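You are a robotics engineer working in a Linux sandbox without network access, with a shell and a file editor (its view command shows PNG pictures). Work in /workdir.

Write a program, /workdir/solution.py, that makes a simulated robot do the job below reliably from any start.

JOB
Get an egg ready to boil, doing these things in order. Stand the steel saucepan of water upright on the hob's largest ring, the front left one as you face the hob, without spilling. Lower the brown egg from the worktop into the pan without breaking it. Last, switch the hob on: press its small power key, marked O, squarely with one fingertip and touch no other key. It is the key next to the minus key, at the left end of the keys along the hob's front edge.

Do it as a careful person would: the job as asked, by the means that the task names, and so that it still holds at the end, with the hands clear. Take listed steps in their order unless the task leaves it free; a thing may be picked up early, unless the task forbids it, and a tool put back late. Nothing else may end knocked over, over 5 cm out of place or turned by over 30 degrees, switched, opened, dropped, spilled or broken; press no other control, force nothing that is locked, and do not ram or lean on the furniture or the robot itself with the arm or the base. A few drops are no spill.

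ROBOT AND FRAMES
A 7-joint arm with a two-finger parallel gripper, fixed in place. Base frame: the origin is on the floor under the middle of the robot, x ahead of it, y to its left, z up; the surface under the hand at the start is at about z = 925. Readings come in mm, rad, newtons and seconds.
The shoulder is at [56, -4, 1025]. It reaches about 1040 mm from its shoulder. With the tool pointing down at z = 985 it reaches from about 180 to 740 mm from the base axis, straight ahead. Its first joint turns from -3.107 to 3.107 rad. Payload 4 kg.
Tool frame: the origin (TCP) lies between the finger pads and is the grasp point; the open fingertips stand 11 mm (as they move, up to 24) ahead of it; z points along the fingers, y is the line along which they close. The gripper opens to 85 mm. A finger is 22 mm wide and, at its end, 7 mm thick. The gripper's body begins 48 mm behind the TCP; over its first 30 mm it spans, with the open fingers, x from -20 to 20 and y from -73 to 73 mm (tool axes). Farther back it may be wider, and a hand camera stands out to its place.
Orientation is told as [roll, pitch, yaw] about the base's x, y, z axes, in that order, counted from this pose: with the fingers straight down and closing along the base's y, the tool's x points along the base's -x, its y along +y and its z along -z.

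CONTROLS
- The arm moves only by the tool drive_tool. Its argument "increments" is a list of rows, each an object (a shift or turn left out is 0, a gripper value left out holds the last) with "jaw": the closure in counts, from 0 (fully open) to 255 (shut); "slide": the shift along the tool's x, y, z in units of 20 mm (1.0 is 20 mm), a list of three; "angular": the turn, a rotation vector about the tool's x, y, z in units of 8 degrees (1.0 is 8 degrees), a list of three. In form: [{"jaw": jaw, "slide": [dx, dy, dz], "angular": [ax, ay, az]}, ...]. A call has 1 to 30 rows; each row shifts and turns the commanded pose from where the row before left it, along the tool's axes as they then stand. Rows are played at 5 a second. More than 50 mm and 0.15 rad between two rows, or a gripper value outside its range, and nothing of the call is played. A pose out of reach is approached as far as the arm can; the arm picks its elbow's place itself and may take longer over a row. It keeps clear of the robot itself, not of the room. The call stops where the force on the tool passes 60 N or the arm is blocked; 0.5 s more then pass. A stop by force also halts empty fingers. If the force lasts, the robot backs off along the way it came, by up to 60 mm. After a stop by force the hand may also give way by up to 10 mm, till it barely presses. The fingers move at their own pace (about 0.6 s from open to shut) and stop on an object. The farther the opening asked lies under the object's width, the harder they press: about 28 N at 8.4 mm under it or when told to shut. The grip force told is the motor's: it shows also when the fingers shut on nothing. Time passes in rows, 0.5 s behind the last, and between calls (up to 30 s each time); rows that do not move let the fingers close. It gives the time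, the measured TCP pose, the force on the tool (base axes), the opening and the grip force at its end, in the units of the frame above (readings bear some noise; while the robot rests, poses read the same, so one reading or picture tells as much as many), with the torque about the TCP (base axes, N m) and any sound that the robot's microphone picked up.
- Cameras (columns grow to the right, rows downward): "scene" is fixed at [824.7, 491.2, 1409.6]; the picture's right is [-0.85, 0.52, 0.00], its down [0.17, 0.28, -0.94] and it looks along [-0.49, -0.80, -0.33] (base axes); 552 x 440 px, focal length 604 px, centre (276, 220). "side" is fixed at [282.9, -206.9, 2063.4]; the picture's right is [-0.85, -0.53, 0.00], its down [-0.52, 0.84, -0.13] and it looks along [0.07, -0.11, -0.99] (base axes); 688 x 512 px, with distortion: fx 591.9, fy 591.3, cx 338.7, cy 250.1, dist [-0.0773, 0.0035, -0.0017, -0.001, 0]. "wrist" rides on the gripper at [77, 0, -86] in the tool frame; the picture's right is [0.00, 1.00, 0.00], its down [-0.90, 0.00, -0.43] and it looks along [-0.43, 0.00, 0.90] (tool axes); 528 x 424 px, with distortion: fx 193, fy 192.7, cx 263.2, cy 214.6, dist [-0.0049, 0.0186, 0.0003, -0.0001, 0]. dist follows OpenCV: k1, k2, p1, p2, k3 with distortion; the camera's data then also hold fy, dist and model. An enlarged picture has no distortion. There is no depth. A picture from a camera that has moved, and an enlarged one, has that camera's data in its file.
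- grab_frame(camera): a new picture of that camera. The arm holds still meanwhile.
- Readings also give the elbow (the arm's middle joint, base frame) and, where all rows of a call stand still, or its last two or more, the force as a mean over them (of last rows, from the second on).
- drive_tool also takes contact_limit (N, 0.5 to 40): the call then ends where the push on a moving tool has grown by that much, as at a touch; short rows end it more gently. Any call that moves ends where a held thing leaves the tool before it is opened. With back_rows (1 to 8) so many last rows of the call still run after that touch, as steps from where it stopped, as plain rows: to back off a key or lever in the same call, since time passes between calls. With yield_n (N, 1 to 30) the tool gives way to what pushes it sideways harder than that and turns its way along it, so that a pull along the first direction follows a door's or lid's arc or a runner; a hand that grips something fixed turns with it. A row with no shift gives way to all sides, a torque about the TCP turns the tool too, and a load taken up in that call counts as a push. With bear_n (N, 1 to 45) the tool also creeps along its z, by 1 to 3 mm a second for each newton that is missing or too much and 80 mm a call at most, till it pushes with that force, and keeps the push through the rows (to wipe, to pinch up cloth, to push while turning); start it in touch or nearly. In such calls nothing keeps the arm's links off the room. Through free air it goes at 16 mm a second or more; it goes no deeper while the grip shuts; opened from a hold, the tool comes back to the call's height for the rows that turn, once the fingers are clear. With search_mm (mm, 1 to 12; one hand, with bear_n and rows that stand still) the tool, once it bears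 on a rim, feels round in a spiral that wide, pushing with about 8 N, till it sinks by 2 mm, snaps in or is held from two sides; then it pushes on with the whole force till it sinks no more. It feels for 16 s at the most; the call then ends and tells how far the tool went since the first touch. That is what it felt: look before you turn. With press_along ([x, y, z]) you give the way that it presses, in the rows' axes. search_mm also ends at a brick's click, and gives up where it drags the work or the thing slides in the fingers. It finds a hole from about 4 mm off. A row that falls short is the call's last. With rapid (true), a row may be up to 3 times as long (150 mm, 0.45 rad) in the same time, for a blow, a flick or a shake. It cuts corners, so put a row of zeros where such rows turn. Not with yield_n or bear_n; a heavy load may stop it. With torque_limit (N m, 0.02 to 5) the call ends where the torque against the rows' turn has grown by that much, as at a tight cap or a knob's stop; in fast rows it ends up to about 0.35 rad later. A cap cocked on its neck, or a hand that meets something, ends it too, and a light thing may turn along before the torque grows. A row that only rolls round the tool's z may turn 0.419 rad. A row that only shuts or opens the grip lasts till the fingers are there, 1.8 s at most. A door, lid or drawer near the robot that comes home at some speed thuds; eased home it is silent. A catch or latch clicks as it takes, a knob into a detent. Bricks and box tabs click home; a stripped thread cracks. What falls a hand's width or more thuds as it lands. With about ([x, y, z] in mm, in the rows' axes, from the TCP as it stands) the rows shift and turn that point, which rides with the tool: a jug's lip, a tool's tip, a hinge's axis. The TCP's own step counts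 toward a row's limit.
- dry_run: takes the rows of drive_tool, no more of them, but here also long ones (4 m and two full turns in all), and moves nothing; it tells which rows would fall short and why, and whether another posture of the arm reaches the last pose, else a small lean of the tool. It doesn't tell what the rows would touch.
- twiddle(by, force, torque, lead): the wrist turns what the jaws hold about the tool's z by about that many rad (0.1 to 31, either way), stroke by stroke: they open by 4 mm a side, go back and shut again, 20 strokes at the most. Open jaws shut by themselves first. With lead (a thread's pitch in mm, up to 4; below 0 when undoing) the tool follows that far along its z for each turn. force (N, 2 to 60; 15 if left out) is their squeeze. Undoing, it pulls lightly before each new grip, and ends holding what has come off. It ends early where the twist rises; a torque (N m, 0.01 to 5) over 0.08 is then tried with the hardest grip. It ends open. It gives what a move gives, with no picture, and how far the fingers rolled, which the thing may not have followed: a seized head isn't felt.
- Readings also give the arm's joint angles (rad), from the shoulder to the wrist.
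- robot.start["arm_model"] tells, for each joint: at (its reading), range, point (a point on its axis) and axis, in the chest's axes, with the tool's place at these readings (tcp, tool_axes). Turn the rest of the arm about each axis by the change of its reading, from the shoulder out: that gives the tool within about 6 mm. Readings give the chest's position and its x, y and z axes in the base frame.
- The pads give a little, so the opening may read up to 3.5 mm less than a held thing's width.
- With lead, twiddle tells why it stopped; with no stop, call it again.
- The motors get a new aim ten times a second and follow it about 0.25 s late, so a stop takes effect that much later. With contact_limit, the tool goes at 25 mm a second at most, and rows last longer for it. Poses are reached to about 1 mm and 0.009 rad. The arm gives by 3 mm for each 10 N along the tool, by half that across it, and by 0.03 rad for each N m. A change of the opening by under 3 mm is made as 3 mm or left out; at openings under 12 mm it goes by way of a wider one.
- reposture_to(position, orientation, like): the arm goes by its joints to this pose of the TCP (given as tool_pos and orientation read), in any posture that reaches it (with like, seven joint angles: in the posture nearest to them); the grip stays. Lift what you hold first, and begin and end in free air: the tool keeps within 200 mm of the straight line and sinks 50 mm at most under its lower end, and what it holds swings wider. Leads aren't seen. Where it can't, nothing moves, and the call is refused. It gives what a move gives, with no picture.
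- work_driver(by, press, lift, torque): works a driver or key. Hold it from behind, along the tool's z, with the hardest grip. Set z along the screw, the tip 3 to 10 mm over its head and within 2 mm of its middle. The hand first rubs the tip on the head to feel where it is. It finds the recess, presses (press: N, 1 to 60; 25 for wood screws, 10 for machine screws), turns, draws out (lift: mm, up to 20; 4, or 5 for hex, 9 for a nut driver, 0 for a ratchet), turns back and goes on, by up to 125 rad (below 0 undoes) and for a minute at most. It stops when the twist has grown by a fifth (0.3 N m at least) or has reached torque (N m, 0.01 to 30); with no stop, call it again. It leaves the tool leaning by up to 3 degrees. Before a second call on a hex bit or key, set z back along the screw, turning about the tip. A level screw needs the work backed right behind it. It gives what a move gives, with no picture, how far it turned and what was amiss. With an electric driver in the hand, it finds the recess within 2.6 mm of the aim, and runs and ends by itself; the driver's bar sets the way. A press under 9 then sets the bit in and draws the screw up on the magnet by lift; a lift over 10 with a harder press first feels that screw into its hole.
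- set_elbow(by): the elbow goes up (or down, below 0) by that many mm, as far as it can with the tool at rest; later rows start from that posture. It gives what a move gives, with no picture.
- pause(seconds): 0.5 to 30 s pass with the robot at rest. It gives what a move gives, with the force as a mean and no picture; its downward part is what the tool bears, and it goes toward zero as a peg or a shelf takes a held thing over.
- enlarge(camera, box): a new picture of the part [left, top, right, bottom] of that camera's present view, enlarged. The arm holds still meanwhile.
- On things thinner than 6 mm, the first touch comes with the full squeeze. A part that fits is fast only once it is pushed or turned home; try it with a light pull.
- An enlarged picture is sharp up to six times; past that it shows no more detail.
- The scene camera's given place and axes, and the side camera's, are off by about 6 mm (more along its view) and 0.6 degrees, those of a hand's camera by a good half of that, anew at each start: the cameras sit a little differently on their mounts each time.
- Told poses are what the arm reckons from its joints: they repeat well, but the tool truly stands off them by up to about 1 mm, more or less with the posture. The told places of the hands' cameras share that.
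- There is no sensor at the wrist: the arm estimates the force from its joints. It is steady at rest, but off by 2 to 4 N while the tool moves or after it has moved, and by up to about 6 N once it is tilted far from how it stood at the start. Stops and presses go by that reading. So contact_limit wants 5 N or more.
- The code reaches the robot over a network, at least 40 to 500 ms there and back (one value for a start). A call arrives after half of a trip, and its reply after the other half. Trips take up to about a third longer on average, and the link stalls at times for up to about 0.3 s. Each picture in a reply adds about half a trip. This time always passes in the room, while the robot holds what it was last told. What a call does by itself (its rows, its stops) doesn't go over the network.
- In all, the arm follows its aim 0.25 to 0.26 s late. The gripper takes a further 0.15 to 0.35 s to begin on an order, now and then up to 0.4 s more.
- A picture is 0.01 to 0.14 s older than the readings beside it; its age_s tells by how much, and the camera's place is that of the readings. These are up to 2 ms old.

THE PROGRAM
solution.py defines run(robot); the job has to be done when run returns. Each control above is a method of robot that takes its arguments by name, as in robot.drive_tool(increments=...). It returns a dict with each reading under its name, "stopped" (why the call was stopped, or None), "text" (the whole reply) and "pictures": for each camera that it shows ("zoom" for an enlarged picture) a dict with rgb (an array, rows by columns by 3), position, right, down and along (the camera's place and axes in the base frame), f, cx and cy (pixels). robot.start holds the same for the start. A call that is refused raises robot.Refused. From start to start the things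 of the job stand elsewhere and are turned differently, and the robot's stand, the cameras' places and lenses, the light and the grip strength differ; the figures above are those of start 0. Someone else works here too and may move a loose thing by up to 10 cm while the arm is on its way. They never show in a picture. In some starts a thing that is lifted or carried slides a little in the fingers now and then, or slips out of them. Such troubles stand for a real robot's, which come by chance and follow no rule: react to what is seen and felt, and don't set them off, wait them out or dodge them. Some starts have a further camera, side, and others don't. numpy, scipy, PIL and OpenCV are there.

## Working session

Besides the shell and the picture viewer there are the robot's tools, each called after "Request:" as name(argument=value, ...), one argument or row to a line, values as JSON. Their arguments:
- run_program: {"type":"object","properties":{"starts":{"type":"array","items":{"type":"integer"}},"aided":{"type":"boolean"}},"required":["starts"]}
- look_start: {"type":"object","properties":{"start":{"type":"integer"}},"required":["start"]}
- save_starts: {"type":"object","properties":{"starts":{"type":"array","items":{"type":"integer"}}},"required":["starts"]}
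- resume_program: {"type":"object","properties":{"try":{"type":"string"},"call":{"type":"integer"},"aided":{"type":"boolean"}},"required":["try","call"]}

Start 0 reads:
t: 0.0
tool_pos: [219.4, -305.4, 1238.3]
orientation: [0.0, 0.0, 0.0]
ft_force: [0.0, 0.0, 0.0]
moment: [0.0, 0.0, 0.0]
opening: 85.3
grip_force: 0.1
joint angles: [-0.771, 0.112, 0.393, 1.126, -0.045, 1.913, -1.995]
elbow: [91.0, -37.9, 1443.0]
chest position: [-0.2, -0.1, 1024.8]
chest axes: [[1.0, 0.0002, 0.0], [-0.0002, 1.0, 0.0], [0.0, 0.0, 1.0]]
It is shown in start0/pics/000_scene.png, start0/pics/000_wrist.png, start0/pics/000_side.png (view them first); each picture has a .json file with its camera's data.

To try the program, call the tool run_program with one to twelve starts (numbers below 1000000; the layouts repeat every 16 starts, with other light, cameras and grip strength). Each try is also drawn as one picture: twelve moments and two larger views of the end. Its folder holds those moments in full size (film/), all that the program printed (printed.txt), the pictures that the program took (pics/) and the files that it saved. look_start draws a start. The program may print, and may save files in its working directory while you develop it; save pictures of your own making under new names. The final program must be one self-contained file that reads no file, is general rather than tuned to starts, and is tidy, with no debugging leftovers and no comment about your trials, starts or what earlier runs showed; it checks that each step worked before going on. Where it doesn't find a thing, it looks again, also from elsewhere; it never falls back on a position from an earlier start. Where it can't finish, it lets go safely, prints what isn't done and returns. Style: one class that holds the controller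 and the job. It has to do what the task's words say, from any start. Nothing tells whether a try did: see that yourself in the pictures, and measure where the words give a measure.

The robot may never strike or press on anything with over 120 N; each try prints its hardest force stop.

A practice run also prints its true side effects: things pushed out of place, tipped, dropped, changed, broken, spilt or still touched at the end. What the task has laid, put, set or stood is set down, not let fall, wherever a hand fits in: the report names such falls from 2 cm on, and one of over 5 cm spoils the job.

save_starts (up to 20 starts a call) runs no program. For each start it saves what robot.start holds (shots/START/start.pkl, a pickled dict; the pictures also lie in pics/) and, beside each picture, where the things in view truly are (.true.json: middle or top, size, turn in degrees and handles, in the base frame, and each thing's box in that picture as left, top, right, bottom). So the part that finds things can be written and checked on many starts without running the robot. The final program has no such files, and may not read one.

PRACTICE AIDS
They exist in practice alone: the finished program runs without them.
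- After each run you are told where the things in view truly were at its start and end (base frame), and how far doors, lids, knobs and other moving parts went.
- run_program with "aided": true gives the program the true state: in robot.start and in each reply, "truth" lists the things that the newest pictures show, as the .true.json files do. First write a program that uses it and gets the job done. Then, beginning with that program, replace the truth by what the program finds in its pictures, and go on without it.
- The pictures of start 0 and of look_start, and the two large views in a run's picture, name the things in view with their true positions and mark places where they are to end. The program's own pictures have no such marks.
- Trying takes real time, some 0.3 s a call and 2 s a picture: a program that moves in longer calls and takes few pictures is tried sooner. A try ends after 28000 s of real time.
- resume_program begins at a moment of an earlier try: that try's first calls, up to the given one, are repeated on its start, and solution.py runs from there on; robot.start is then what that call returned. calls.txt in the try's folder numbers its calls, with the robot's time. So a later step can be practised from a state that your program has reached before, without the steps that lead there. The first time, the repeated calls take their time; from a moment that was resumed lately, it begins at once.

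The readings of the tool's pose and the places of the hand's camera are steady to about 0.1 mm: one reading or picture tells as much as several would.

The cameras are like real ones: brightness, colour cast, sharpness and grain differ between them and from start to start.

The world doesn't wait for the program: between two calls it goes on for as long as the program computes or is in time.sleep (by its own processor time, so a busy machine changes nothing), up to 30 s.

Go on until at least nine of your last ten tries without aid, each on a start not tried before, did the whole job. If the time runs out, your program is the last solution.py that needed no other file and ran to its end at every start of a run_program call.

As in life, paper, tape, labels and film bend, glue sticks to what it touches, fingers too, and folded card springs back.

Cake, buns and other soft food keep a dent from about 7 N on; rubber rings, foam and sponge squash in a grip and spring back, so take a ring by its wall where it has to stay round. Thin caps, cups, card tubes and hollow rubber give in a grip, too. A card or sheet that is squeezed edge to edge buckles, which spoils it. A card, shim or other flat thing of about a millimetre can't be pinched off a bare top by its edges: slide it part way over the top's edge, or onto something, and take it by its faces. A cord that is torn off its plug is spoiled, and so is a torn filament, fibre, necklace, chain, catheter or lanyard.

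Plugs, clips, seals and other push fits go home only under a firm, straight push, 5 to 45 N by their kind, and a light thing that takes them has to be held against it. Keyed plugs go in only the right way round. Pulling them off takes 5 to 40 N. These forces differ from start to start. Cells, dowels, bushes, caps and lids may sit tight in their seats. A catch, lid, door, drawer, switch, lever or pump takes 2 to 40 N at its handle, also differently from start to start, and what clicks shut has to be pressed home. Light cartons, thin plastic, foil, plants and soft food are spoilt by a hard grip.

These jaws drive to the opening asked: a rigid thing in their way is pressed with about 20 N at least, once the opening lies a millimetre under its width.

```bash
cd /workdir; ls -laR . | head -50; for f in start0/pics/*.json; do echo $f; cat $f; echo; done; nproc; python3 -c "import cv2, scipy, numpy; print(cv2.__version__, scipy.__version__, numpy.__version__)"; pip list 2>/dev/null | head -80
```

```text
.:
total 16
drwxr-xr-x  4 agent agent 4096 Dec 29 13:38 .
drwxr-xr-x 22 root  root  4096 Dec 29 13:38 ..
drwxr-xr-x  2 agent agent 4096 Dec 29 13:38 pics
drwxr-xr-x  3 agent agent 4096 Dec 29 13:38 start0

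./pics:
total 8
drwxr-xr-x 2 agent agent 4096 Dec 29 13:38 .
drwxr-xr-x 4 agent agent 4096 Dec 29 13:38 ..

./start0:
total 12
drwxr-xr-x 3 agent agent 4096 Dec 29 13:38 .
drwxr-xr-x 4 agent agent 4096 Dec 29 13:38 ..
drwxr-xr-x 2 agent agent 4096 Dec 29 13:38 pics

./start0/pics:
total 1104
drwxr-xr-x 2 agent agent   4096 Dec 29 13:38 .
drwxr-xr-x 3 agent agent   4096 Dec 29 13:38 ..
-rw-r--r-- 1 agent agent    195 Jan  1  1970 000_scene.json
-rw-r--r-- 1 agent agent 353201 Jan  1  1970 000_scene.png
-rw-r--r-- 1 agent agent    277 Jan  1  1970 000_side.json
-rw-r--r-- 1 agent agent 433474 Jan  1  1970 000_side.png
-rw-r--r-- 1 agent agent    273 Jan  1  1970 000_wrist.json
-rw-r--r-- 1 agent agent 316086 Jan  1  1970 000_wrist.png
start0/pics/000_scene.json
{"position": [824.7, 491.2, 1409.6], "right": [-0.8516, 0.5242, 0.0], "down": [0.174, 0.2827, -0.9433], "along": [-0.4945, -0.8033, -0.3319], "f": 604.4, "cx": 276.0, "cy": 220.0, "age_s": 0.023}
start0/pics/000_side.json
{"position": [282.9, -206.9, 2063.4], "right": [-0.8488, -0.5287, 0.0], "down": [-0.5244, 0.8419, -0.1275], "along": [0.0674, -0.1082, -0.9918], "f": 591.9, "cx": 338.7, "cy": 250.1, "fy": 591.3, "dist": [-0.0773, 0.0035, -0.0017, -0.001, 0], "model": "radial", "age_s": 0.029}
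start0/pics/000_wrist.json
{"position": [143.9, -305.6, 1325.3], "right": [-0.0005, 1.0, 0.0002], "down": [0.9017, 0.0004, 0.4324], "along": [0.4324, 0.0004, -0.9017], "f": 193.0, "cx": 263.2, "cy": 214.6, "fy": 192.7, "dist": [-0.0049, 0.0186, 0.0003, -0.0001, 0], "model": "radial", "age_s": 0.049}
2
4.12.0 1.16.1 2.3.5
```

View /workdir/start0/pics/000_scene.png

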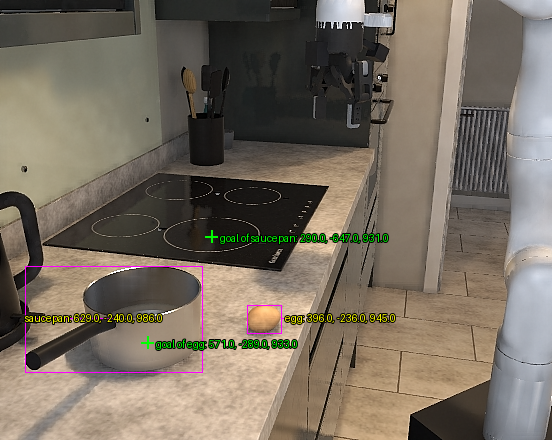

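View /workdir/start0/pics/000_wrist.png

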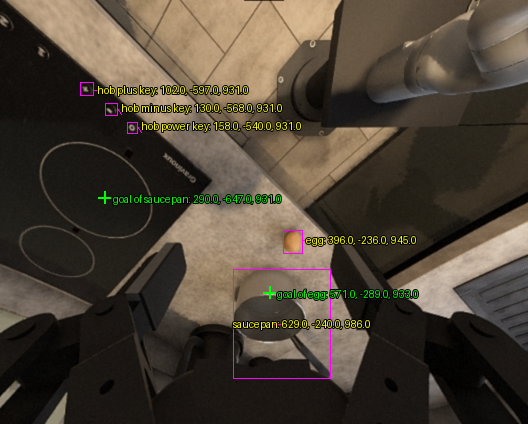

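View /workdir/start0/pics/000_side.png

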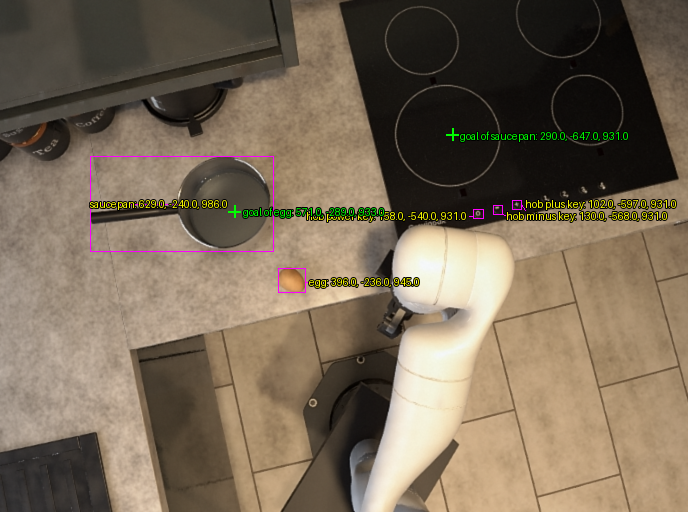

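Request:
save_starts(
  starts=[0,1,2,3,4,5,6,7,8,9,10,11,12,13,14,15],
)

```text
shots/0: start.pkl, pics/000_scene.true.json, pics/000_wrist.true.json, pics/000_side.true.json
shots/1: start.pkl, pics/000_scene.true.json, pics/000_wrist.true.json, pics/000_side.true.json
shots/2: start.pkl, pics/000_scene.true.json, pics/000_wrist.true.json, pics/000_side.true.json
shots/3: start.pkl, pics/000_scene.true.json, pics/000_wrist.true.json, pics/000_side.true.json
shots/4: start.pkl, pics/000_scene.true.json, pics/000_wrist.true.json, pics/000_side.true.json
shots/5: start.pkl, pics/000_scene.true.json, pics/000_wrist.true.json, pics/000_side.true.json
shots/6: start.pkl, pics/000_scene.true.json, pics/000_wrist.true.json, pics/000_side.true.json
shots/7: start.pkl, pics/000_scene.true.json, pics/000_wrist.true.json, pics/000_side.true.json
shots/8: start.pkl, pics/000_scene.true.json, pics/000_wrist.true.json, pics/000_side.true.json
shots/9: start.pkl, pics/000_scene.true.json, pics/000_wrist.true.json, pics/000_side.true.json
shots/10: start.pkl, pics/000_scene.true.json, pics/000_wrist.true.json, pics/000_side.true.json
shots/11: start.pkl, pics/000_scene.true.json, pics/000_wrist.true.json, pics/000_side.true.json
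shots/12: start.pkl, pics/000_scene.true.json, pics/000_wrist.true.json, pics/000_side.true.json
shots/13: start.pkl, pics/000_scene.true.json, pics/000_wrist.true.json, pics/000_side.true.json
shots/14: start.pkl, pics/000_scene.true.json, pics/000_wrist.true.json, pics/000_side.true.json
shots/15: start.pkl, pics/000_scene.true.json, pics/000_wrist.true.json, pics/000_side.true.json
```

```bash
cd /workdir; ls -R shots/0; cat shots/0/pics/000_side.true.json; echo; python3 -c "
import pickle
s=pickle.load(open('shots/0/start.pkl','rb'))
for k,v in s.items():
    if k=='pictures':
        for c,p in v.items(): print(c,{a:(b if a!='rgb' else b.shape) for a,b in p.items()})
    else: print(k,v)
"
```

```text
shots/0:
pics
start.pkl

shots/0/pics:
000_scene.json
000_scene.png
000_scene.true.json
000_side.json
000_side.png
000_side.true.json
000_wrist.json
000_wrist.png
000_wrist.true.json
{"time_s": 0.0, "things": [{"name": "saucepan", "centre": [629.0, -240.0, 986.0], "size": [322.0, 170.0, 122.0], "yaw": 40.0, "tilt": 0, "foot_top_z": [925.0, 1047.0], "handles": [[707.0, -174.0, 1029.0]], "box": [90, 156, 273, 251]}, {"name": "hob front left ring", "top": [290.0, -647.0, 931.0], "size": [168.0, 168.0], "yaw": -135.0}, {"name": "egg", "centre": [396.0, -236.0, 945.0], "size": [55.0, 41.0, 41.0], "yaw": 176.0, "tilt": 0, "foot_top_z": [925.0, 966.0], "box": [278, 268, 305, 292]}, {"name": "hob power key", "centre": [158.0, -540.0, 931.0], "handles": [[158.0, -540.0, 933.0]], "moves": "slides", "axis": [0.0, 0.0, -1.0], "now": -0.0, "shut_open": [0.0, 2.0], "box": [473, 209, 483, 218]}, {"name": "hob minus key", "centre": [130.0, -568.0, 931.0], "handles": [[130.0, -568.0, 933.0]], "moves": "slides", "axis": [0.0, 0.0, -1.0], "now": -0.0, "shut_open": [0.0, 2.0], "box": [493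, 205, 502, 214]}, {"name": "hob plus key", "centre": [102.0, -597.0, 931.0], "handles": [[102.0, -597.0, 933.0]], "moves": "slides", "axis": [0.0, 0.0, -1.0], "now": -0.0, "shut_open": [0.0, 2.0], "box": [512, 200, 521, 209]}]}
stopped None
text t: 0.0
tool_pos: [219.4, -305.4, 1238.3]
orientation: [0.0, 0.0, 0.0]
ft_force: [0.0, 0.0, 0.0]
moment: [0.0, 0.0, 0.0]
opening: 85.3
grip_force: 0.1
joint angles: [-0.771, 0.112, 0.393, 1.126, -0.045, 1.913, -1.995]
elbow: [91.0, -37.9, 1443.0]
chest position: [-0.2, -0.1, 1024.8]
chest axes: [[1.0, 0.0002, 0.0], [-0.0002, 1.0, 0.0], [0.0, 0.0, 1.0]]
t 0.0
tool_pos [219.4, -305.4, 1238.3]
orientation [0.0, 0.0, 0.0]
ft_force [0.0, 0.0, 0.0]
moment [0.0, 0.0, 0.0]
opening 85.3
grip_force 0.1
joint angles [-0.771, 0.112, 0.393, 1.126, -0.045, 1.913, -1.995]
elbow [91.0, -37.9, 1443.0]
chest position [-0.2, -0.1, 1024.8]
chest axes [[1.0, 0.0002, 0.0], [-0.0002, 1.0, 0.0], [0.0, 0.0, 1.0]]
scene {'position': array([ 824.7,  491.2, 1409.6]), 'right': array([-0.8516,  0.5242,  0.    ]), 'down': array([ 0.174 ,  0.2827, -0.9433]), 'along': array([-0.4945, -0.8033, -0.3319]), 'f': 604.4, 'cx': 276.0, 'cy': 220.0, 'age_s': 0.023, 'rgb': (440, 552, 3)}
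wrist {'position': array([ 143.9, -305.6, 1325.3]), 'right': array([-5.e-04,  1.e+00,  2.e-04]), 'down': array([9.017e-01, 4.000e-04, 4.324e-01]), 'along': array([ 4.324e-01,  4.000e-04, -9.017e-01]), 'f': 193.0, 'cx': 263.2, 'cy': 214.6, 'fy': 192.7, 'dist': array([-0.0049,  0.0186,  0.0003, -0.0001,  0.    ]), 'model': 'radial', 'age_s': 0.049, 'rgb': (424, 528, 3)}
side {'position': array([ 282.9, -206.9, 2063.4]), 'right': array([-0.8488, -0.5287,  0.    ]), 'down': array([-0.5244,  0.8419, -0.1275]), 'along': array([ 0.0674, -0.1082, -0.9918]), 'f': 591.9, 'cx': 338.7, 'cy': 250.1, 'fy': 591.3, 'dist': array([-0.0773,  0.0035, -0.0017, -0.001 ,  0.    ]), 'model': 'radial', 'age_s': 0.029, 'rgb': (512, 688, 3)}
arm_model {'at': [-0.77109, 0.11135, 0.392, 1.12486, -0.04503, 1.91323, -1.99526], 'range': [[-3.05433, 3.05433], [-2.19911, 2.19911], [-3.05433, 3.05433], [0.03491, 2.53073], [-3.05433, 3.05433], [-2.04204, 2.04204], [-3.05433, 3.05433]], 'point': [[60.0, 0.0, -128.4], [56.3, -3.9, 0.0], [68.6, -24.7, 209.1], [91.2, -38.4, 417.9], [178.0, -214.7, 487.6], [219.3, -305.6, 523.2], [219.5, -305.5, 355.8]], 'axis': [[0.0, 0.0, 1.0], [0.6969, 0.7172, 0.0], [-0.0796, 0.0774, -0.9938], [0.9163, 0.3983, -0.0424], [-0.3885, 0.858, -0.336], [0.911, 0.4125, 0.0], [-0.0001, 0.0002, 1.0]], 'slides': [False, False, False, False, False, False, False], 'tcp': [219.5, -305.6, 213.7], 'tool_axes': [[-1.0, -0.0006, -0.0001], [-0.0006, 1.0, -0.0002], [0.0001, -0.0002, -1.0]]}
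```

```bash
cd /workdir; mkdir -p tmp; cat > tmp/sheet.py <<'E'
import pickle,cv2,numpy as np
for cam in ['scene','wrist','side']:
    for half in range(2):
        ims=[]
        for i in range(half*8,half*8+8):
            s=pickle.load(open(f'shots/{i}/start.pkl','rb'))
            p=s['pictures'].get(cam)
            im=cv2.resize(p['rgb'][:,:,::-1],(528,424)) if p else np.zeros((424,528,3),np.uint8)
            im=im.copy();cv2.putText(im,str(i),(5,25),0,0.9,(0,255,255),2)
            ims.append(im)
        cv2.imwrite(f'tmp/sheet_{cam}{half}.png',np.vstack([np.hstack(ims[:4]),np.hstack(ims[4:])]))
E
python3 tmp/sheet.py
```

```text
(no output)
```

View /workdir/tmp/sheet_side0.png

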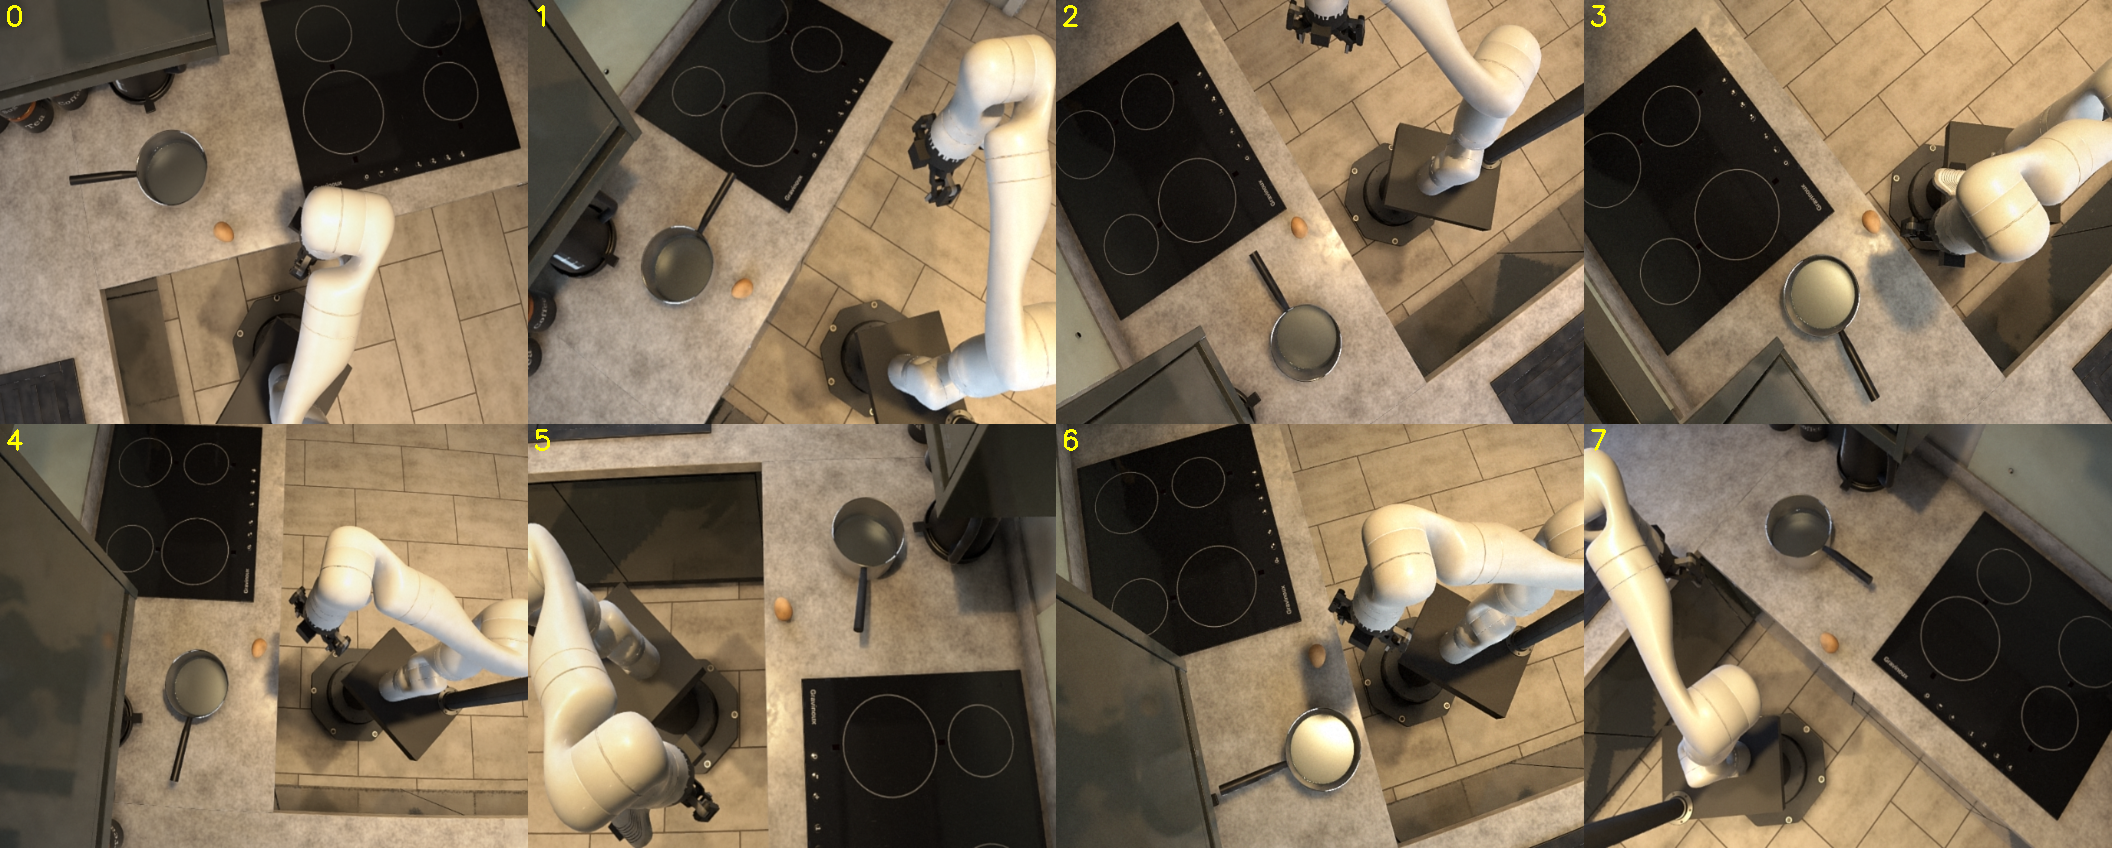

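View /workdir/tmp/sheet_side1.png

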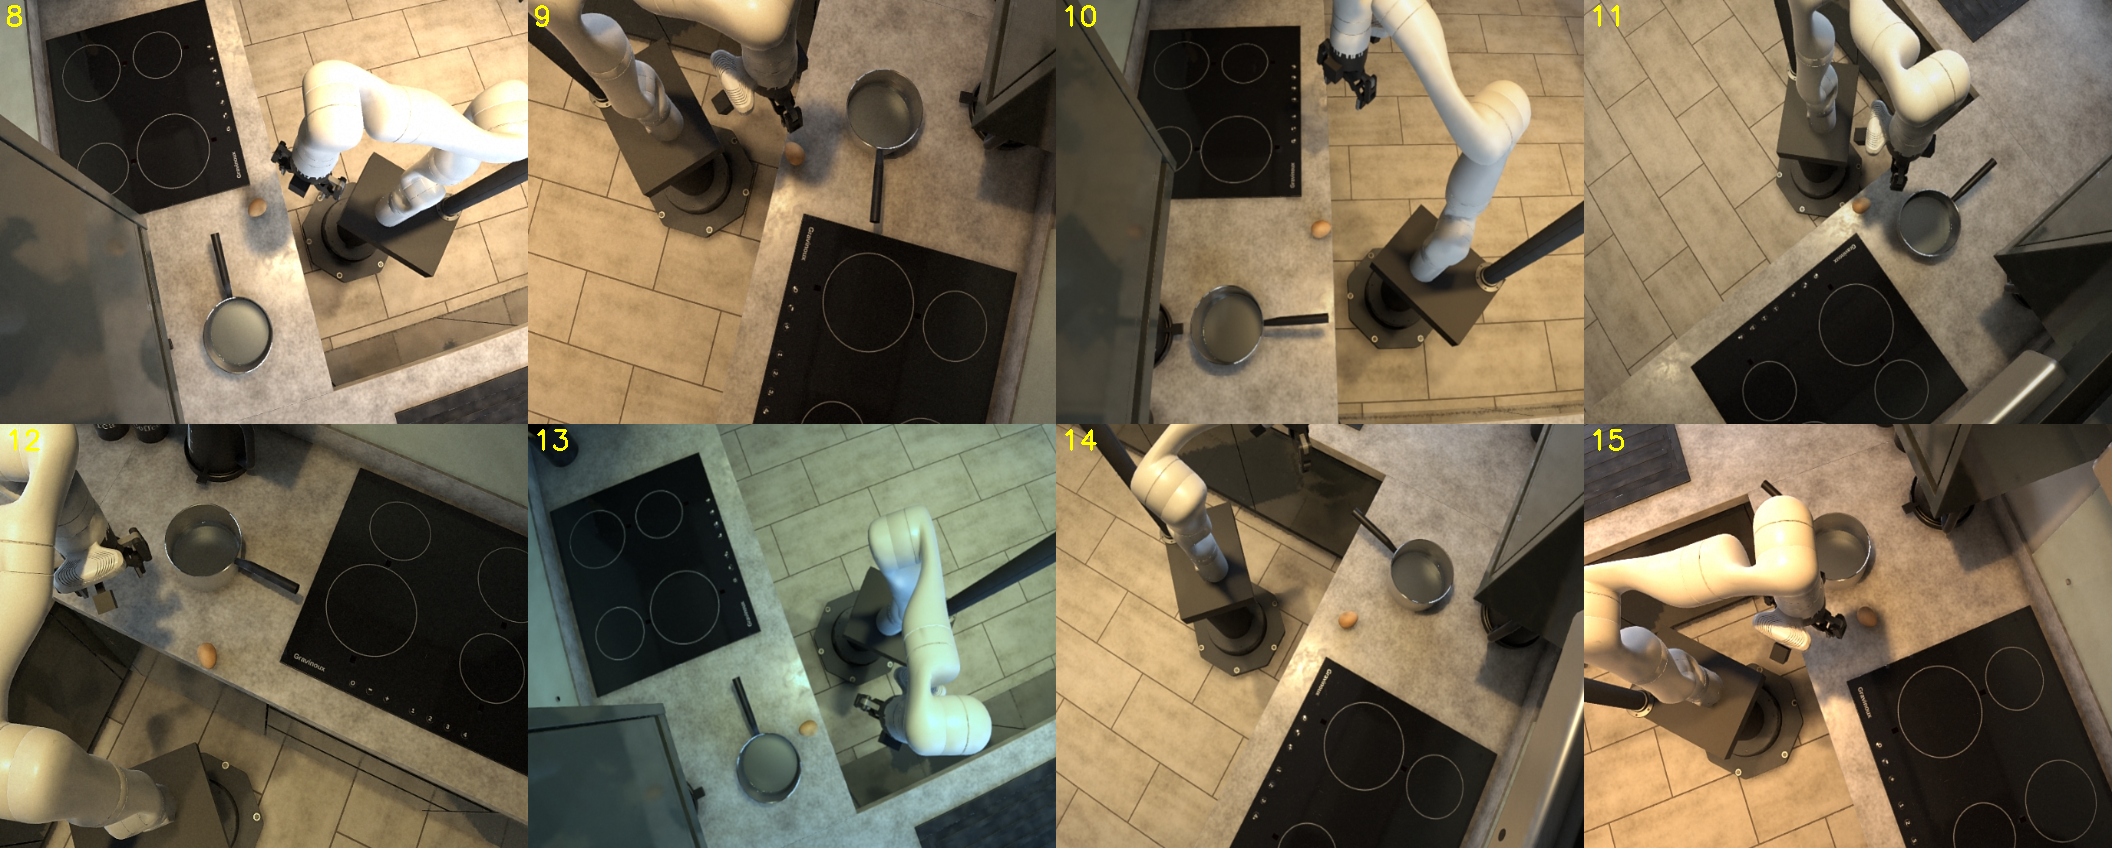

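View /workdir/tmp/sheet_scene0.png

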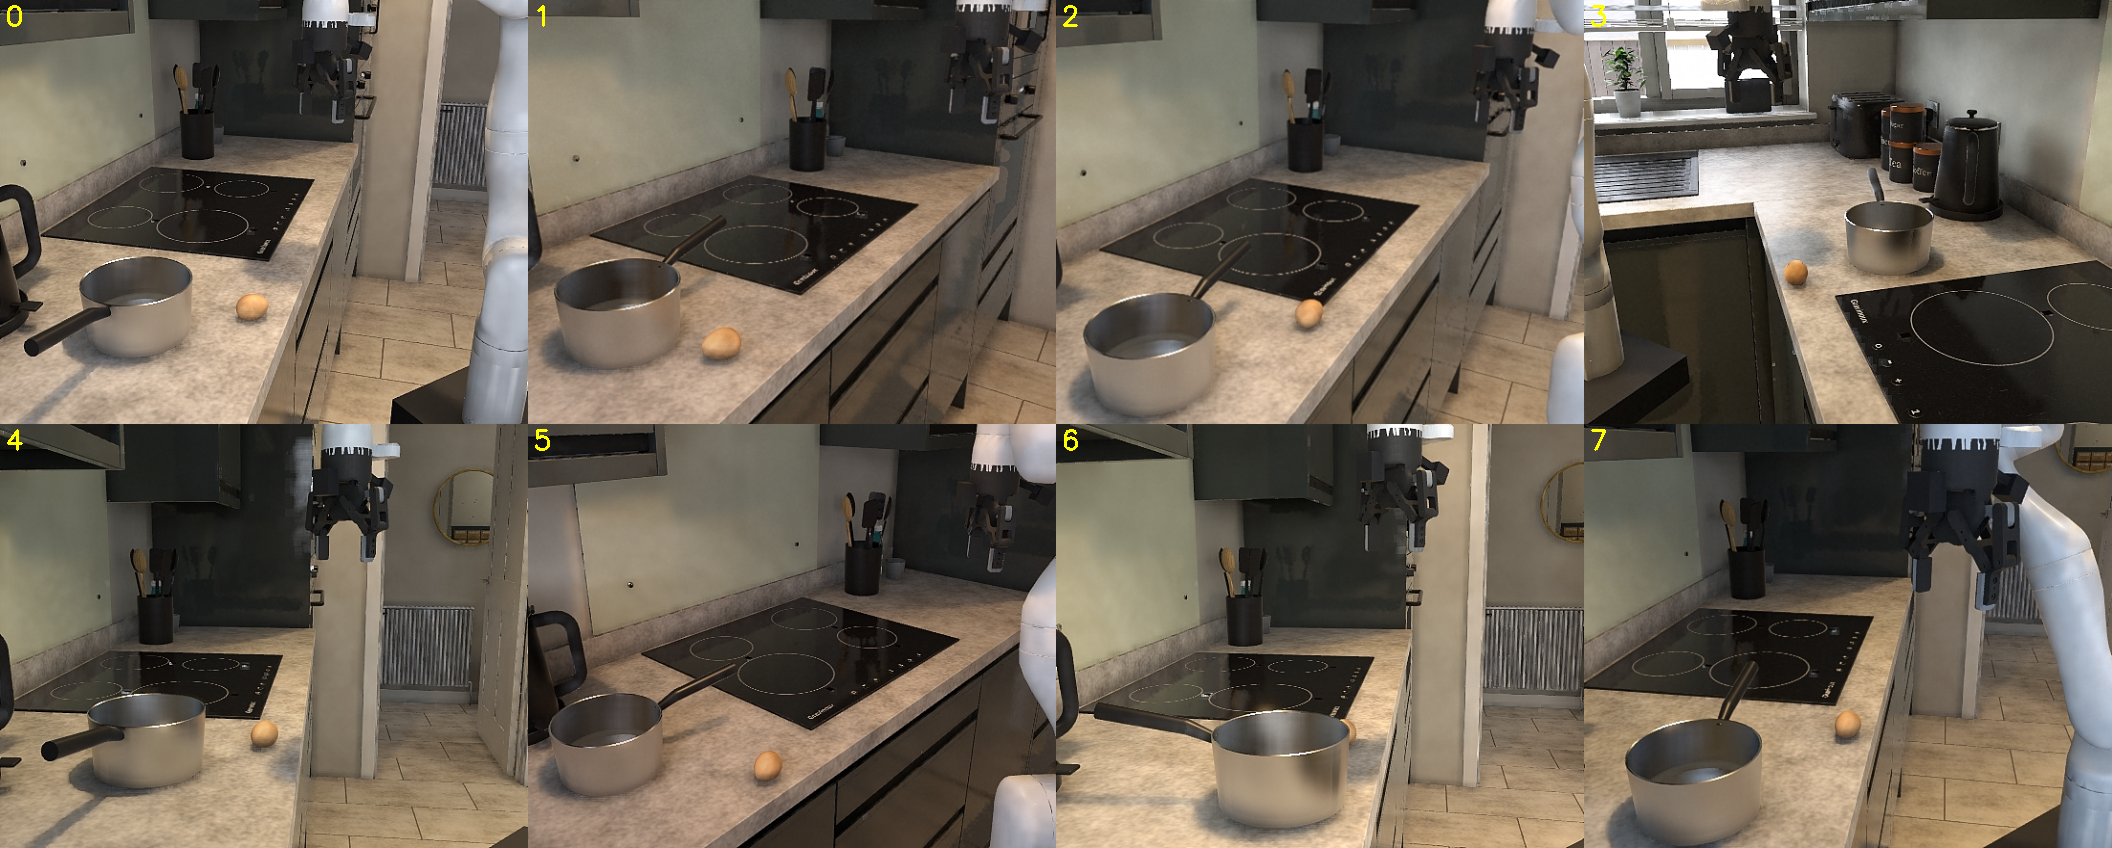

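View /workdir/tmp/sheet_wrist0.png

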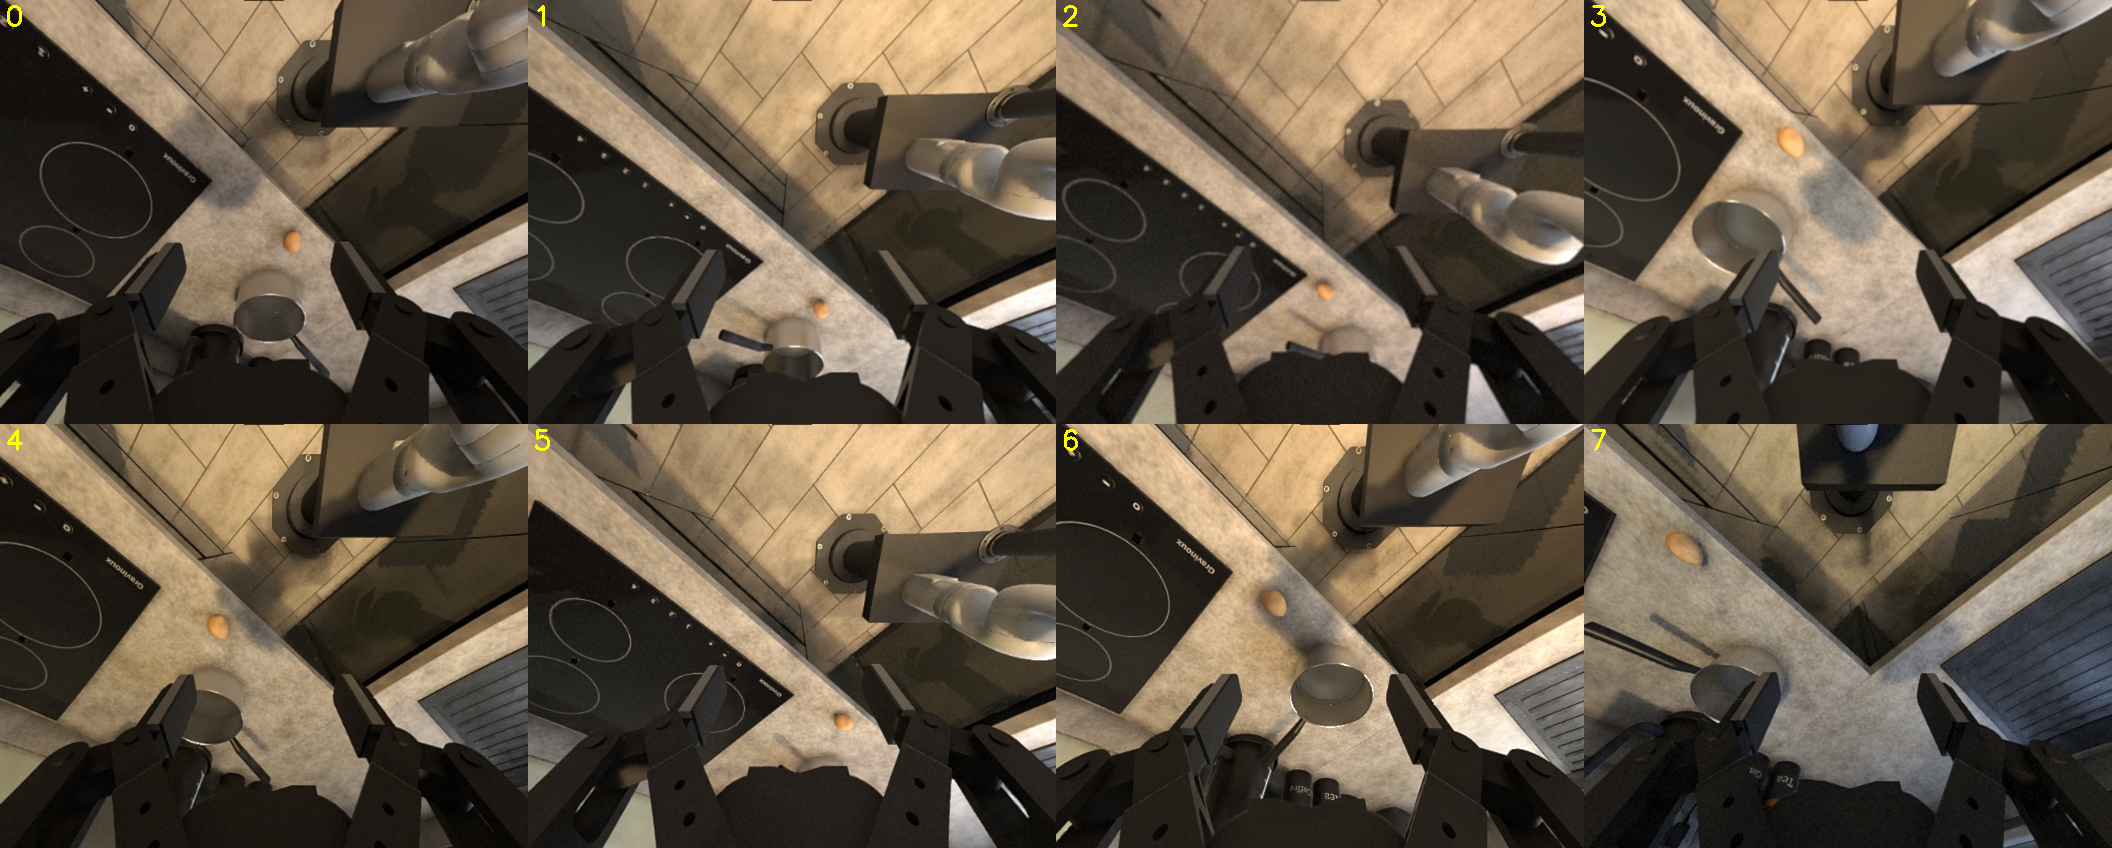

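```bash
cd /workdir; cat > tmp/tr.py <<'E'
import pickle,json,glob,sys
import numpy as np
def truth(i):
    T={}
    for f in glob.glob(f'/workdir/shots/{i}/pics/*.true.json'):
        for t in json.load(open(f))['things']: T[t['name']]=t
    return T
if __name__=='__main__':
  for i in sys.argv[1:]:
    s=pickle.load(open(f'shots/{i}/start.pkl','rb'));T=truth(i)
    print(i,s['tool_pos'],s['orientation'],s['joint angles'],s['chest position'],list(s['pictures']))
    for n,t in T.items():
        if 'minus' in n or 'plus' in n: continue
        print('    ',n,t.get('centre',t.get('top')),t.get('size'),t.get('yaw'),t.get('handles'),t.get('foot_top_z'))
E
python3 tmp/tr.py $(seq 0 15)
```

```text
0 [219.4, -305.4, 1238.3] [0.0, 0.0, 0.0] [-0.771, 0.112, 0.393, 1.126, -0.045, 1.913, -1.995] [-0.2, -0.1, 1024.8] ['scene', 'wrist', 'side']
     saucepan [629.0, -240.0, 986.0] [322.0, 170.0, 122.0] 40.0 [[707.0, -174.0, 1029.0]] [925.0, 1047.0]
     hob front left ring [290.0, -647.0, 931.0] [168.0, 168.0] -135.0 None None
     egg [396.0, -236.0, 945.0] [55.0, 41.0, 41.0] 176.0 None [925.0, 966.0]
     hob power key [158.0, -540.0, 931.0] None None [[158.0, -540.0, 933.0]] None
1 [51.0, -372.6, 1238.3] [0.0, 0.0, 0.0] [-1.452, 0.183, 0.202, 1.033, -0.04, 1.929, -1.503] [-0.2, -0.1, 1025.0] ['scene', 'wrist', 'side']
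     saucepan [525.0, -420.0, 986.0] [322.0, 170.0, 122.0] -135.0 [[453.0, -492.0, 1029.0]] [925.0, 1047.0]
     hob front left ring [325.0, -682.0, 931.0] [168.0, 168.0] -135.0 None None
     egg [447.0, -290.0, 945.0] [55.0, 41.0, 41.0] 14.0 None [925.0, 966.0]
     hob power key [194.0, -576.0, 931.0] None None [[194.0, -576.0, 933.0]] None
     hob one zone key [95.0, -675.0, 931.0] None None [[95.0, -675.0, 933.0]] None
2 [-32.7, -374.1, 1238.7] [-0.002, -0.002, 0.0] [-1.609, 0.218, 0.309, 0.993, -0.073, 1.939, -1.258] [-0.1, 0.1, 1025.0] ['scene', 'wrist', 'side']
     saucepan [493.0, -341.0, 986.0] [322.0, 170.0, 122.0] -135.0 [[421.0, -414.0, 1029.0]] [925.0, 1047.0]
     hob front left ring [290.0, -647.0, 931.0] [168.0, 168.0] -135.0 None None
     egg [297.0, -365.0, 945.0] [55.0, 41.0, 41.0] -141.0 None [925.0, 966.0]
     hob power key [158.0, -540.0, 931.0] None None [[158.0, -540.0, 933.0]] None
     hob one zone key [60.0, -639.0, 931.0] None None [[60.0, -639.0, 933.0]] None
     hob two zone key [31.0, -668.0, 931.0] None None [[31.0, -668.0, 933.0]] None
     hob three zone key [3.0, -696.0, 931.0] None None [[3.0, -696.0, 933.0]] None
3 [284.4, -246.4, 1238.4] [0.0, 0.0, 0.0] [-0.499, 0.082, 0.389, 1.157, -0.033, 1.909, -2.264] [-0.2, -0.0, 1024.9] ['scene', 'wrist', 'side']
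     saucepan [473.0, -407.0, 986.0] [322.0, 170.0, 122.0] 36.0 [[556.0, -347.0, 1029.0]] [925.0, 1047.0]
     hob front left ring [255.0, -682.0, 931.0] [168.0, 168.0] -135.0 None None
     egg [241.0, -350.0, 945.0] [55.0, 41.0, 41.0] 33.0 None [925.0, 966.0]
     hob power key [123.0, -576.0, 931.0] None None [[123.0, -576.0, 933.0]] None
4 [261.3, -271.1, 1238.6] [0.0, 0.0, 0.0] [-0.602, 0.093, 0.394, 1.145, -0.038, 1.909, -2.161] [0.1, -0.2, 1024.9] ['scene', 'wrist', 'side']
     saucepan [590.0, -358.0, 986.0] [322.0, 170.0, 122.0] 37.0 [[672.0, -297.0, 1029.0]] [925.0, 1047.0]
     hob front left ring [290.0, -718.0, 931.0] [168.0, 168.0] -135.0 None None
     egg [338.0, -367.0, 945.0] [55.0, 41.0, 41.0] 22.0 None [925.0, 966.0]
     hob power key [159.0, -611.0, 931.0] None None [[159.0, -611.0, 933.0]] None
5 [11.5, -376.0, 1238.8] [-0.002, 0.0, 0.0] [-1.571, 0.199, 0.187, 1.012, -0.04, 1.932, -1.403] [0.0, -0.1, 1024.8] ['scene', 'wrist', 'side']
     saucepan [562.0, -320.0, 986.0] [322.0, 170.0, 122.0] -146.0 [[477.0, -376.0, 1029.0]] [925.0, 1047.0]
     hob front left ring [325.0, -612.0, 931.0] [168.0, 168.0] -135.0 None None
     egg [376.0, -236.0, 945.0] [55.0, 41.0, 41.0] 64.0 None [925.0, 966.0]
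     hob power key [194.0, -505.0, 931.0] None None [[194.0, -505.0, 933.0]] None
     hob one zone key [95.0, -604.0, 931.0] None None [[95.0, -604.0, 933.0]] None
     hob two zone key [66.0, -632.0, 931.0] None None [[66.0, -632.0, 933.0]] None
     hob three zone key [38.0, -660.0, 931.0] None None [[38.0, -660.0, 933.0]] None
     hob four zone key [10.0, -689.0, 931.0] None None [[10.0, -689.0, 933.0]] None
6 [285.6, -244.6, 1238.9] [-0.002, -0.002, 0.002] [-0.539, 0.079, 0.337, 1.157, -0.028, 1.908, -2.274] [0.0, 0.0, 1024.8] ['scene', 'wrist', 'side']
     saucepan [550.0, -266.0, 986.0] [322.0, 170.0, 122.0] -40.0 [[628.0, -331.0, 1029.0]] [925.0, 1047.0]
     hob front left ring [290.0, -647.0, 931.0] [168.0, 168.0] -135.0 None None
     egg [316.0, -329.0, 945.0] [55.0, 41.0, 41.0] 34.0 None [925.0, 966.0]
     hob power key [158.0, -540.0, 931.0] None None [[158.0, -540.0, 933.0]] None
7 [375.8, -16.9, 1238.4] [0.0, 0.0, 0.0] [1.92, -0.415, 1.279, 1.22, 0.44, 2.007, 2.672] [-0.2, 0.0, 1024.8] ['scene', 'wrist', 'side']
     saucepan [530.0, -304.0, 986.0] [322.0, 170.0, 122.0] -135.0 [[458.0, -376.0, 1029.0]] [925.0, 1047.0]
     hob front left ring [290.0, -647.0, 931.0] [168.0, 168.0] -135.0 None None
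     egg [307.0, -302.0, 945.0] [55.0, 41.0, 41.0] 33.0 None [925.0, 966.0]
     hob power key [158.0, -540.0, 931.0] None None [[158.0, -540.0, 933.0]] None
8 [265.1, -266.9, 1238.5] [0.0, 0.0, -0.002] [-0.585, 0.091, 0.393, 1.148, -0.037, 1.909, -2.178] [0.0, 0.1, 1024.8] ['scene', 'wrist', 'side']
     saucepan [540.0, -295.0, 986.0] [322.0, 170.0, 122.0] -135.0 [[467.0, -367.0, 1029.0]] [925.0, 1047.0]
     hob front left ring [290.0, -647.0, 931.0] [168.0, 168.0] -135.0 None None
     egg [306.0, -358.0, 945.0] [55.0, 41.0, 41.0] -22.0 None [925.0, 966.0]
     hob power key [158.0, -540.0, 931.0] None None [[158.0, -540.0, 933.0]] None
9 [287.2, -242.9, 1238.3] [0.0, 0.0, 0.0] [-0.489, 0.08, 0.386, 1.161, -0.031, 1.908, -2.279] [-0.1, 0.0, 1024.8] ['scene', 'wrist', 'side']
     saucepan [469.0, -379.0, 986.0] [322.0, 170.0, 122.0] -128.0 [[406.0, -459.0, 1029.0]] [925.0, 1047.0]
     hob front left ring [290.0, -647.0, 931.0] [168.0, 168.0] -135.0 None None
     egg [305.0, -285.0, 945.0] [55.0, 41.0, 41.0] 99.0 None [925.0, 966.0]
     hob power key [158.0, -540.0, 931.0] None None [[158.0, -540.0, 933.0]] None
10 [79.3, -367.5, 1238.5] [0.0, -0.002, 0.0] [-1.227, 0.173, 0.398, 1.054, -0.072, 1.927, -1.545] [-0.0, -0.0, 1024.9] ['scene', 'wrist', 'side']
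     saucepan [526.0, -206.0, 986.0] [322.0, 170.0, 122.0] 137.0 [[452.0, -136.0, 1029.0]] [925.0, 1047.0]
     hob front left ring [255.0, -612.0, 931.0] [168.0, 168.0] -135.0 None None
     egg [253.0, -267.0, 945.0] [55.0, 41.0, 41.0] 151.0 None [925.0, 966.0]
     hob power key [123.0, -505.0, 931.0] None None [[123.0, -505.0, 933.0]] None
     hob one zone key [24.0, -604.0, 931.0] None None [[24.0, -604.0, 933.0]] None
     hob two zone key [-4.0, -632.0, 931.0] None None [[-4.0, -632.0, 933.0]] None
     hob three zone key [-32.0, -660.0, 931.0] None None [[-32.0, -660.0, 933.0]] None
11 [284.3, -246.3, 1239.0] [-0.002, -0.002, 0.002] [-0.497, 0.08, 0.391, 1.157, -0.033, 1.908, -2.265] [-0.1, -0.0, 1024.7] ['scene', 'wrist', 'side']
     saucepan [465.0, -272.0, 986.0] [322.0, 170.0, 122.0] 49.0 [[533.0, -195.0, 1029.0]] [925.0, 1047.0]
     hob front left ring [255.0, -612.0, 931.0] [168.0, 168.0] -135.0 None None
     egg [228.0, -298.0, 945.0] [55.0, 41.0, 41.0] 30.0 None [925.0, 966.0]
     hob power key [123.0, -505.0, 931.0] None None [[123.0, -505.0, 933.0]] None
12 [356.1, -122.1, 1259.7] [0.0, 0.0, 0.002] [0.119, 0.07, 0.586, 1.103, -0.042, 1.981, -2.688] [0.1, -0.0, 1024.7] ['scene', 'wrist', 'side']
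     saucepan [443.0, -345.0, 986.0] [322.0, 170.0, 122.0] -142.0 [[363.0, -409.0, 1029.0]] [925.0, 1047.0]
     hob front left ring [255.0, -612.0, 931.0] [168.0, 168.0] -135.0 None None
     egg [286.0, -227.0, 945.0] [55.0, 41.0, 41.0] 176.0 None [925.0, 966.0]
     hob power key [123.0, -505.0, 931.0] None None [[123.0, -505.0, 933.0]] None
13 [375.8, -27.8, 1238.5] [0.0, -0.001, -0.002] [1.873, -0.398, 1.299, 1.22, 0.424, 1.997, 2.73] [0.1, -0.1, 1024.9] ['scene', 'wrist', 'side']
     saucepan [550.0, -257.0, 986.0] [322.0, 170.0, 122.0] -134.0 [[479.0, -330.0, 1029.0]] [925.0, 1047.0]
     hob front left ring [325.0, -612.0, 931.0] [168.0, 168.0] -135.0 None None
     egg [478.0, -140.0, 945.0] [55.0, 41.0, 41.0] -50.0 None [925.0, 966.0]
     hob power key [194.0, -505.0, 931.0] None None [[194.0, -505.0, 933.0]] None
14 [375.5, -27.3, 1238.3] [0.0, 0.0, 0.0] [1.902, -0.431, 1.264, 1.22, 0.457, 2.016, 2.683] [-0.0, -0.0, 1024.9] ['scene', 'wrist', 'side']
     saucepan [588.0, -227.0, 986.0] [322.0, 170.0, 122.0] 124.0 [[531.0, -142.0, 1029.0]] [925.0, 1047.0]
     hob front left ring [361.0, -647.0, 931.0] [168.0, 168.0] -135.0 None None
     egg [415.0, -336.0, 945.0] [55.0, 41.0, 41.0] 6.0 None [925.0, 966.0]
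     hob power key [229.0, -540.0, 931.0] None None [[229.0, -540.0, 933.0]] None
15 [253.2, -278.4, 1238.6] [0.0, 0.0, 0.0] [-0.637, 0.096, 0.393, 1.141, -0.038, 1.911, -2.126] [0.0, -0.2, 1024.8] ['scene', 'wrist', 'side']
     saucepan [506.0, -153.0, 986.0] [322.0, 170.0, 122.0] 75.0 [[533.0, -54.0, 1029.0]] [925.0, 1047.0]
     hob front left ring [254.0, -612.0, 931.0] [168.0, 168.0] -135.0 None None
     egg [382.0, -360.0, 945.0] [55.0, 41.0, 41.0] -107.0 None [925.0, 966.0]
     hob power key [123.0, -505.0, 931.0] None None [[123.0, -505.0, 933.0]] None
```

Request:
save_starts(
  starts=[16,17,18,19,20,21,22,23,24,25,26,27,28,29,30,31,1000,5001,77778,123459],
)

```text
shots/16: start.pkl, pics/000_scene.true.json, pics/000_wrist.true.json, pics/000_side.true.json
shots/17: start.pkl, pics/000_scene.true.json, pics/000_wrist.true.json, pics/000_side.true.json
shots/18: start.pkl, pics/000_scene.true.json, pics/000_wrist.true.json, pics/000_side.true.json
shots/19: start.pkl, pics/000_scene.true.json, pics/000_wrist.true.json, pics/000_side.true.json
shots/20: start.pkl, pics/000_scene.true.json, pics/000_wrist.true.json, pics/000_side.true.json
shots/21: start.pkl, pics/000_scene.true.json, pics/000_wrist.true.json, pics/000_side.true.json
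shots/22: start.pkl, pics/000_scene.true.json, pics/000_wrist.true.json, pics/000_side.true.json
shots/23: start.pkl, pics/000_scene.true.json, pics/000_wrist.true.json, pics/000_side.true.json
shots/24: start.pkl, pics/000_scene.true.json, pics/000_wrist.true.json, pics/000_side.true.json
shots/25: start.pkl, pics/000_scene.true.json, pics/000_wrist.true.json, pics/000_side.true.json
shots/26: start.pkl, pics/000_scene.true.json, pics/000_wrist.true.json, pics/000_side.true.json
shots/27: start.pkl, pics/000_scene.true.json, pics/000_wrist.true.json, pics/000_side.true.json
shots/28: start.pkl, pics/000_scene.true.json, pics/000_wrist.true.json, pics/000_side.true.json
shots/29: start.pkl, pics/000_scene.true.json, pics/000_wrist.true.json, pics/000_side.true.json
shots/30: start.pkl, pics/000_scene.true.json, pics/000_wrist.true.json, pics/000_side.true.json
shots/31: start.pkl, pics/000_scene.true.json, pics/000_wrist.true.json, pics/000_side.true.json
shots/1000: start.pkl, pics/000_scene.true.json, pics/000_wrist.true.json, pics/000_side.true.json
shots/5001: start.pkl, pics/000_scene.true.json, pics/000_wrist.true.json, pics/000_side.true.json
shots/77778: start.pkl, pics/000_scene.true.json, pics/000_wrist.true.json, pics/000_side.true.json
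shots/123459: start.pkl, pics/000_scene.true.json, pics/000_wrist.true.json, pics/000_side.true.json
```

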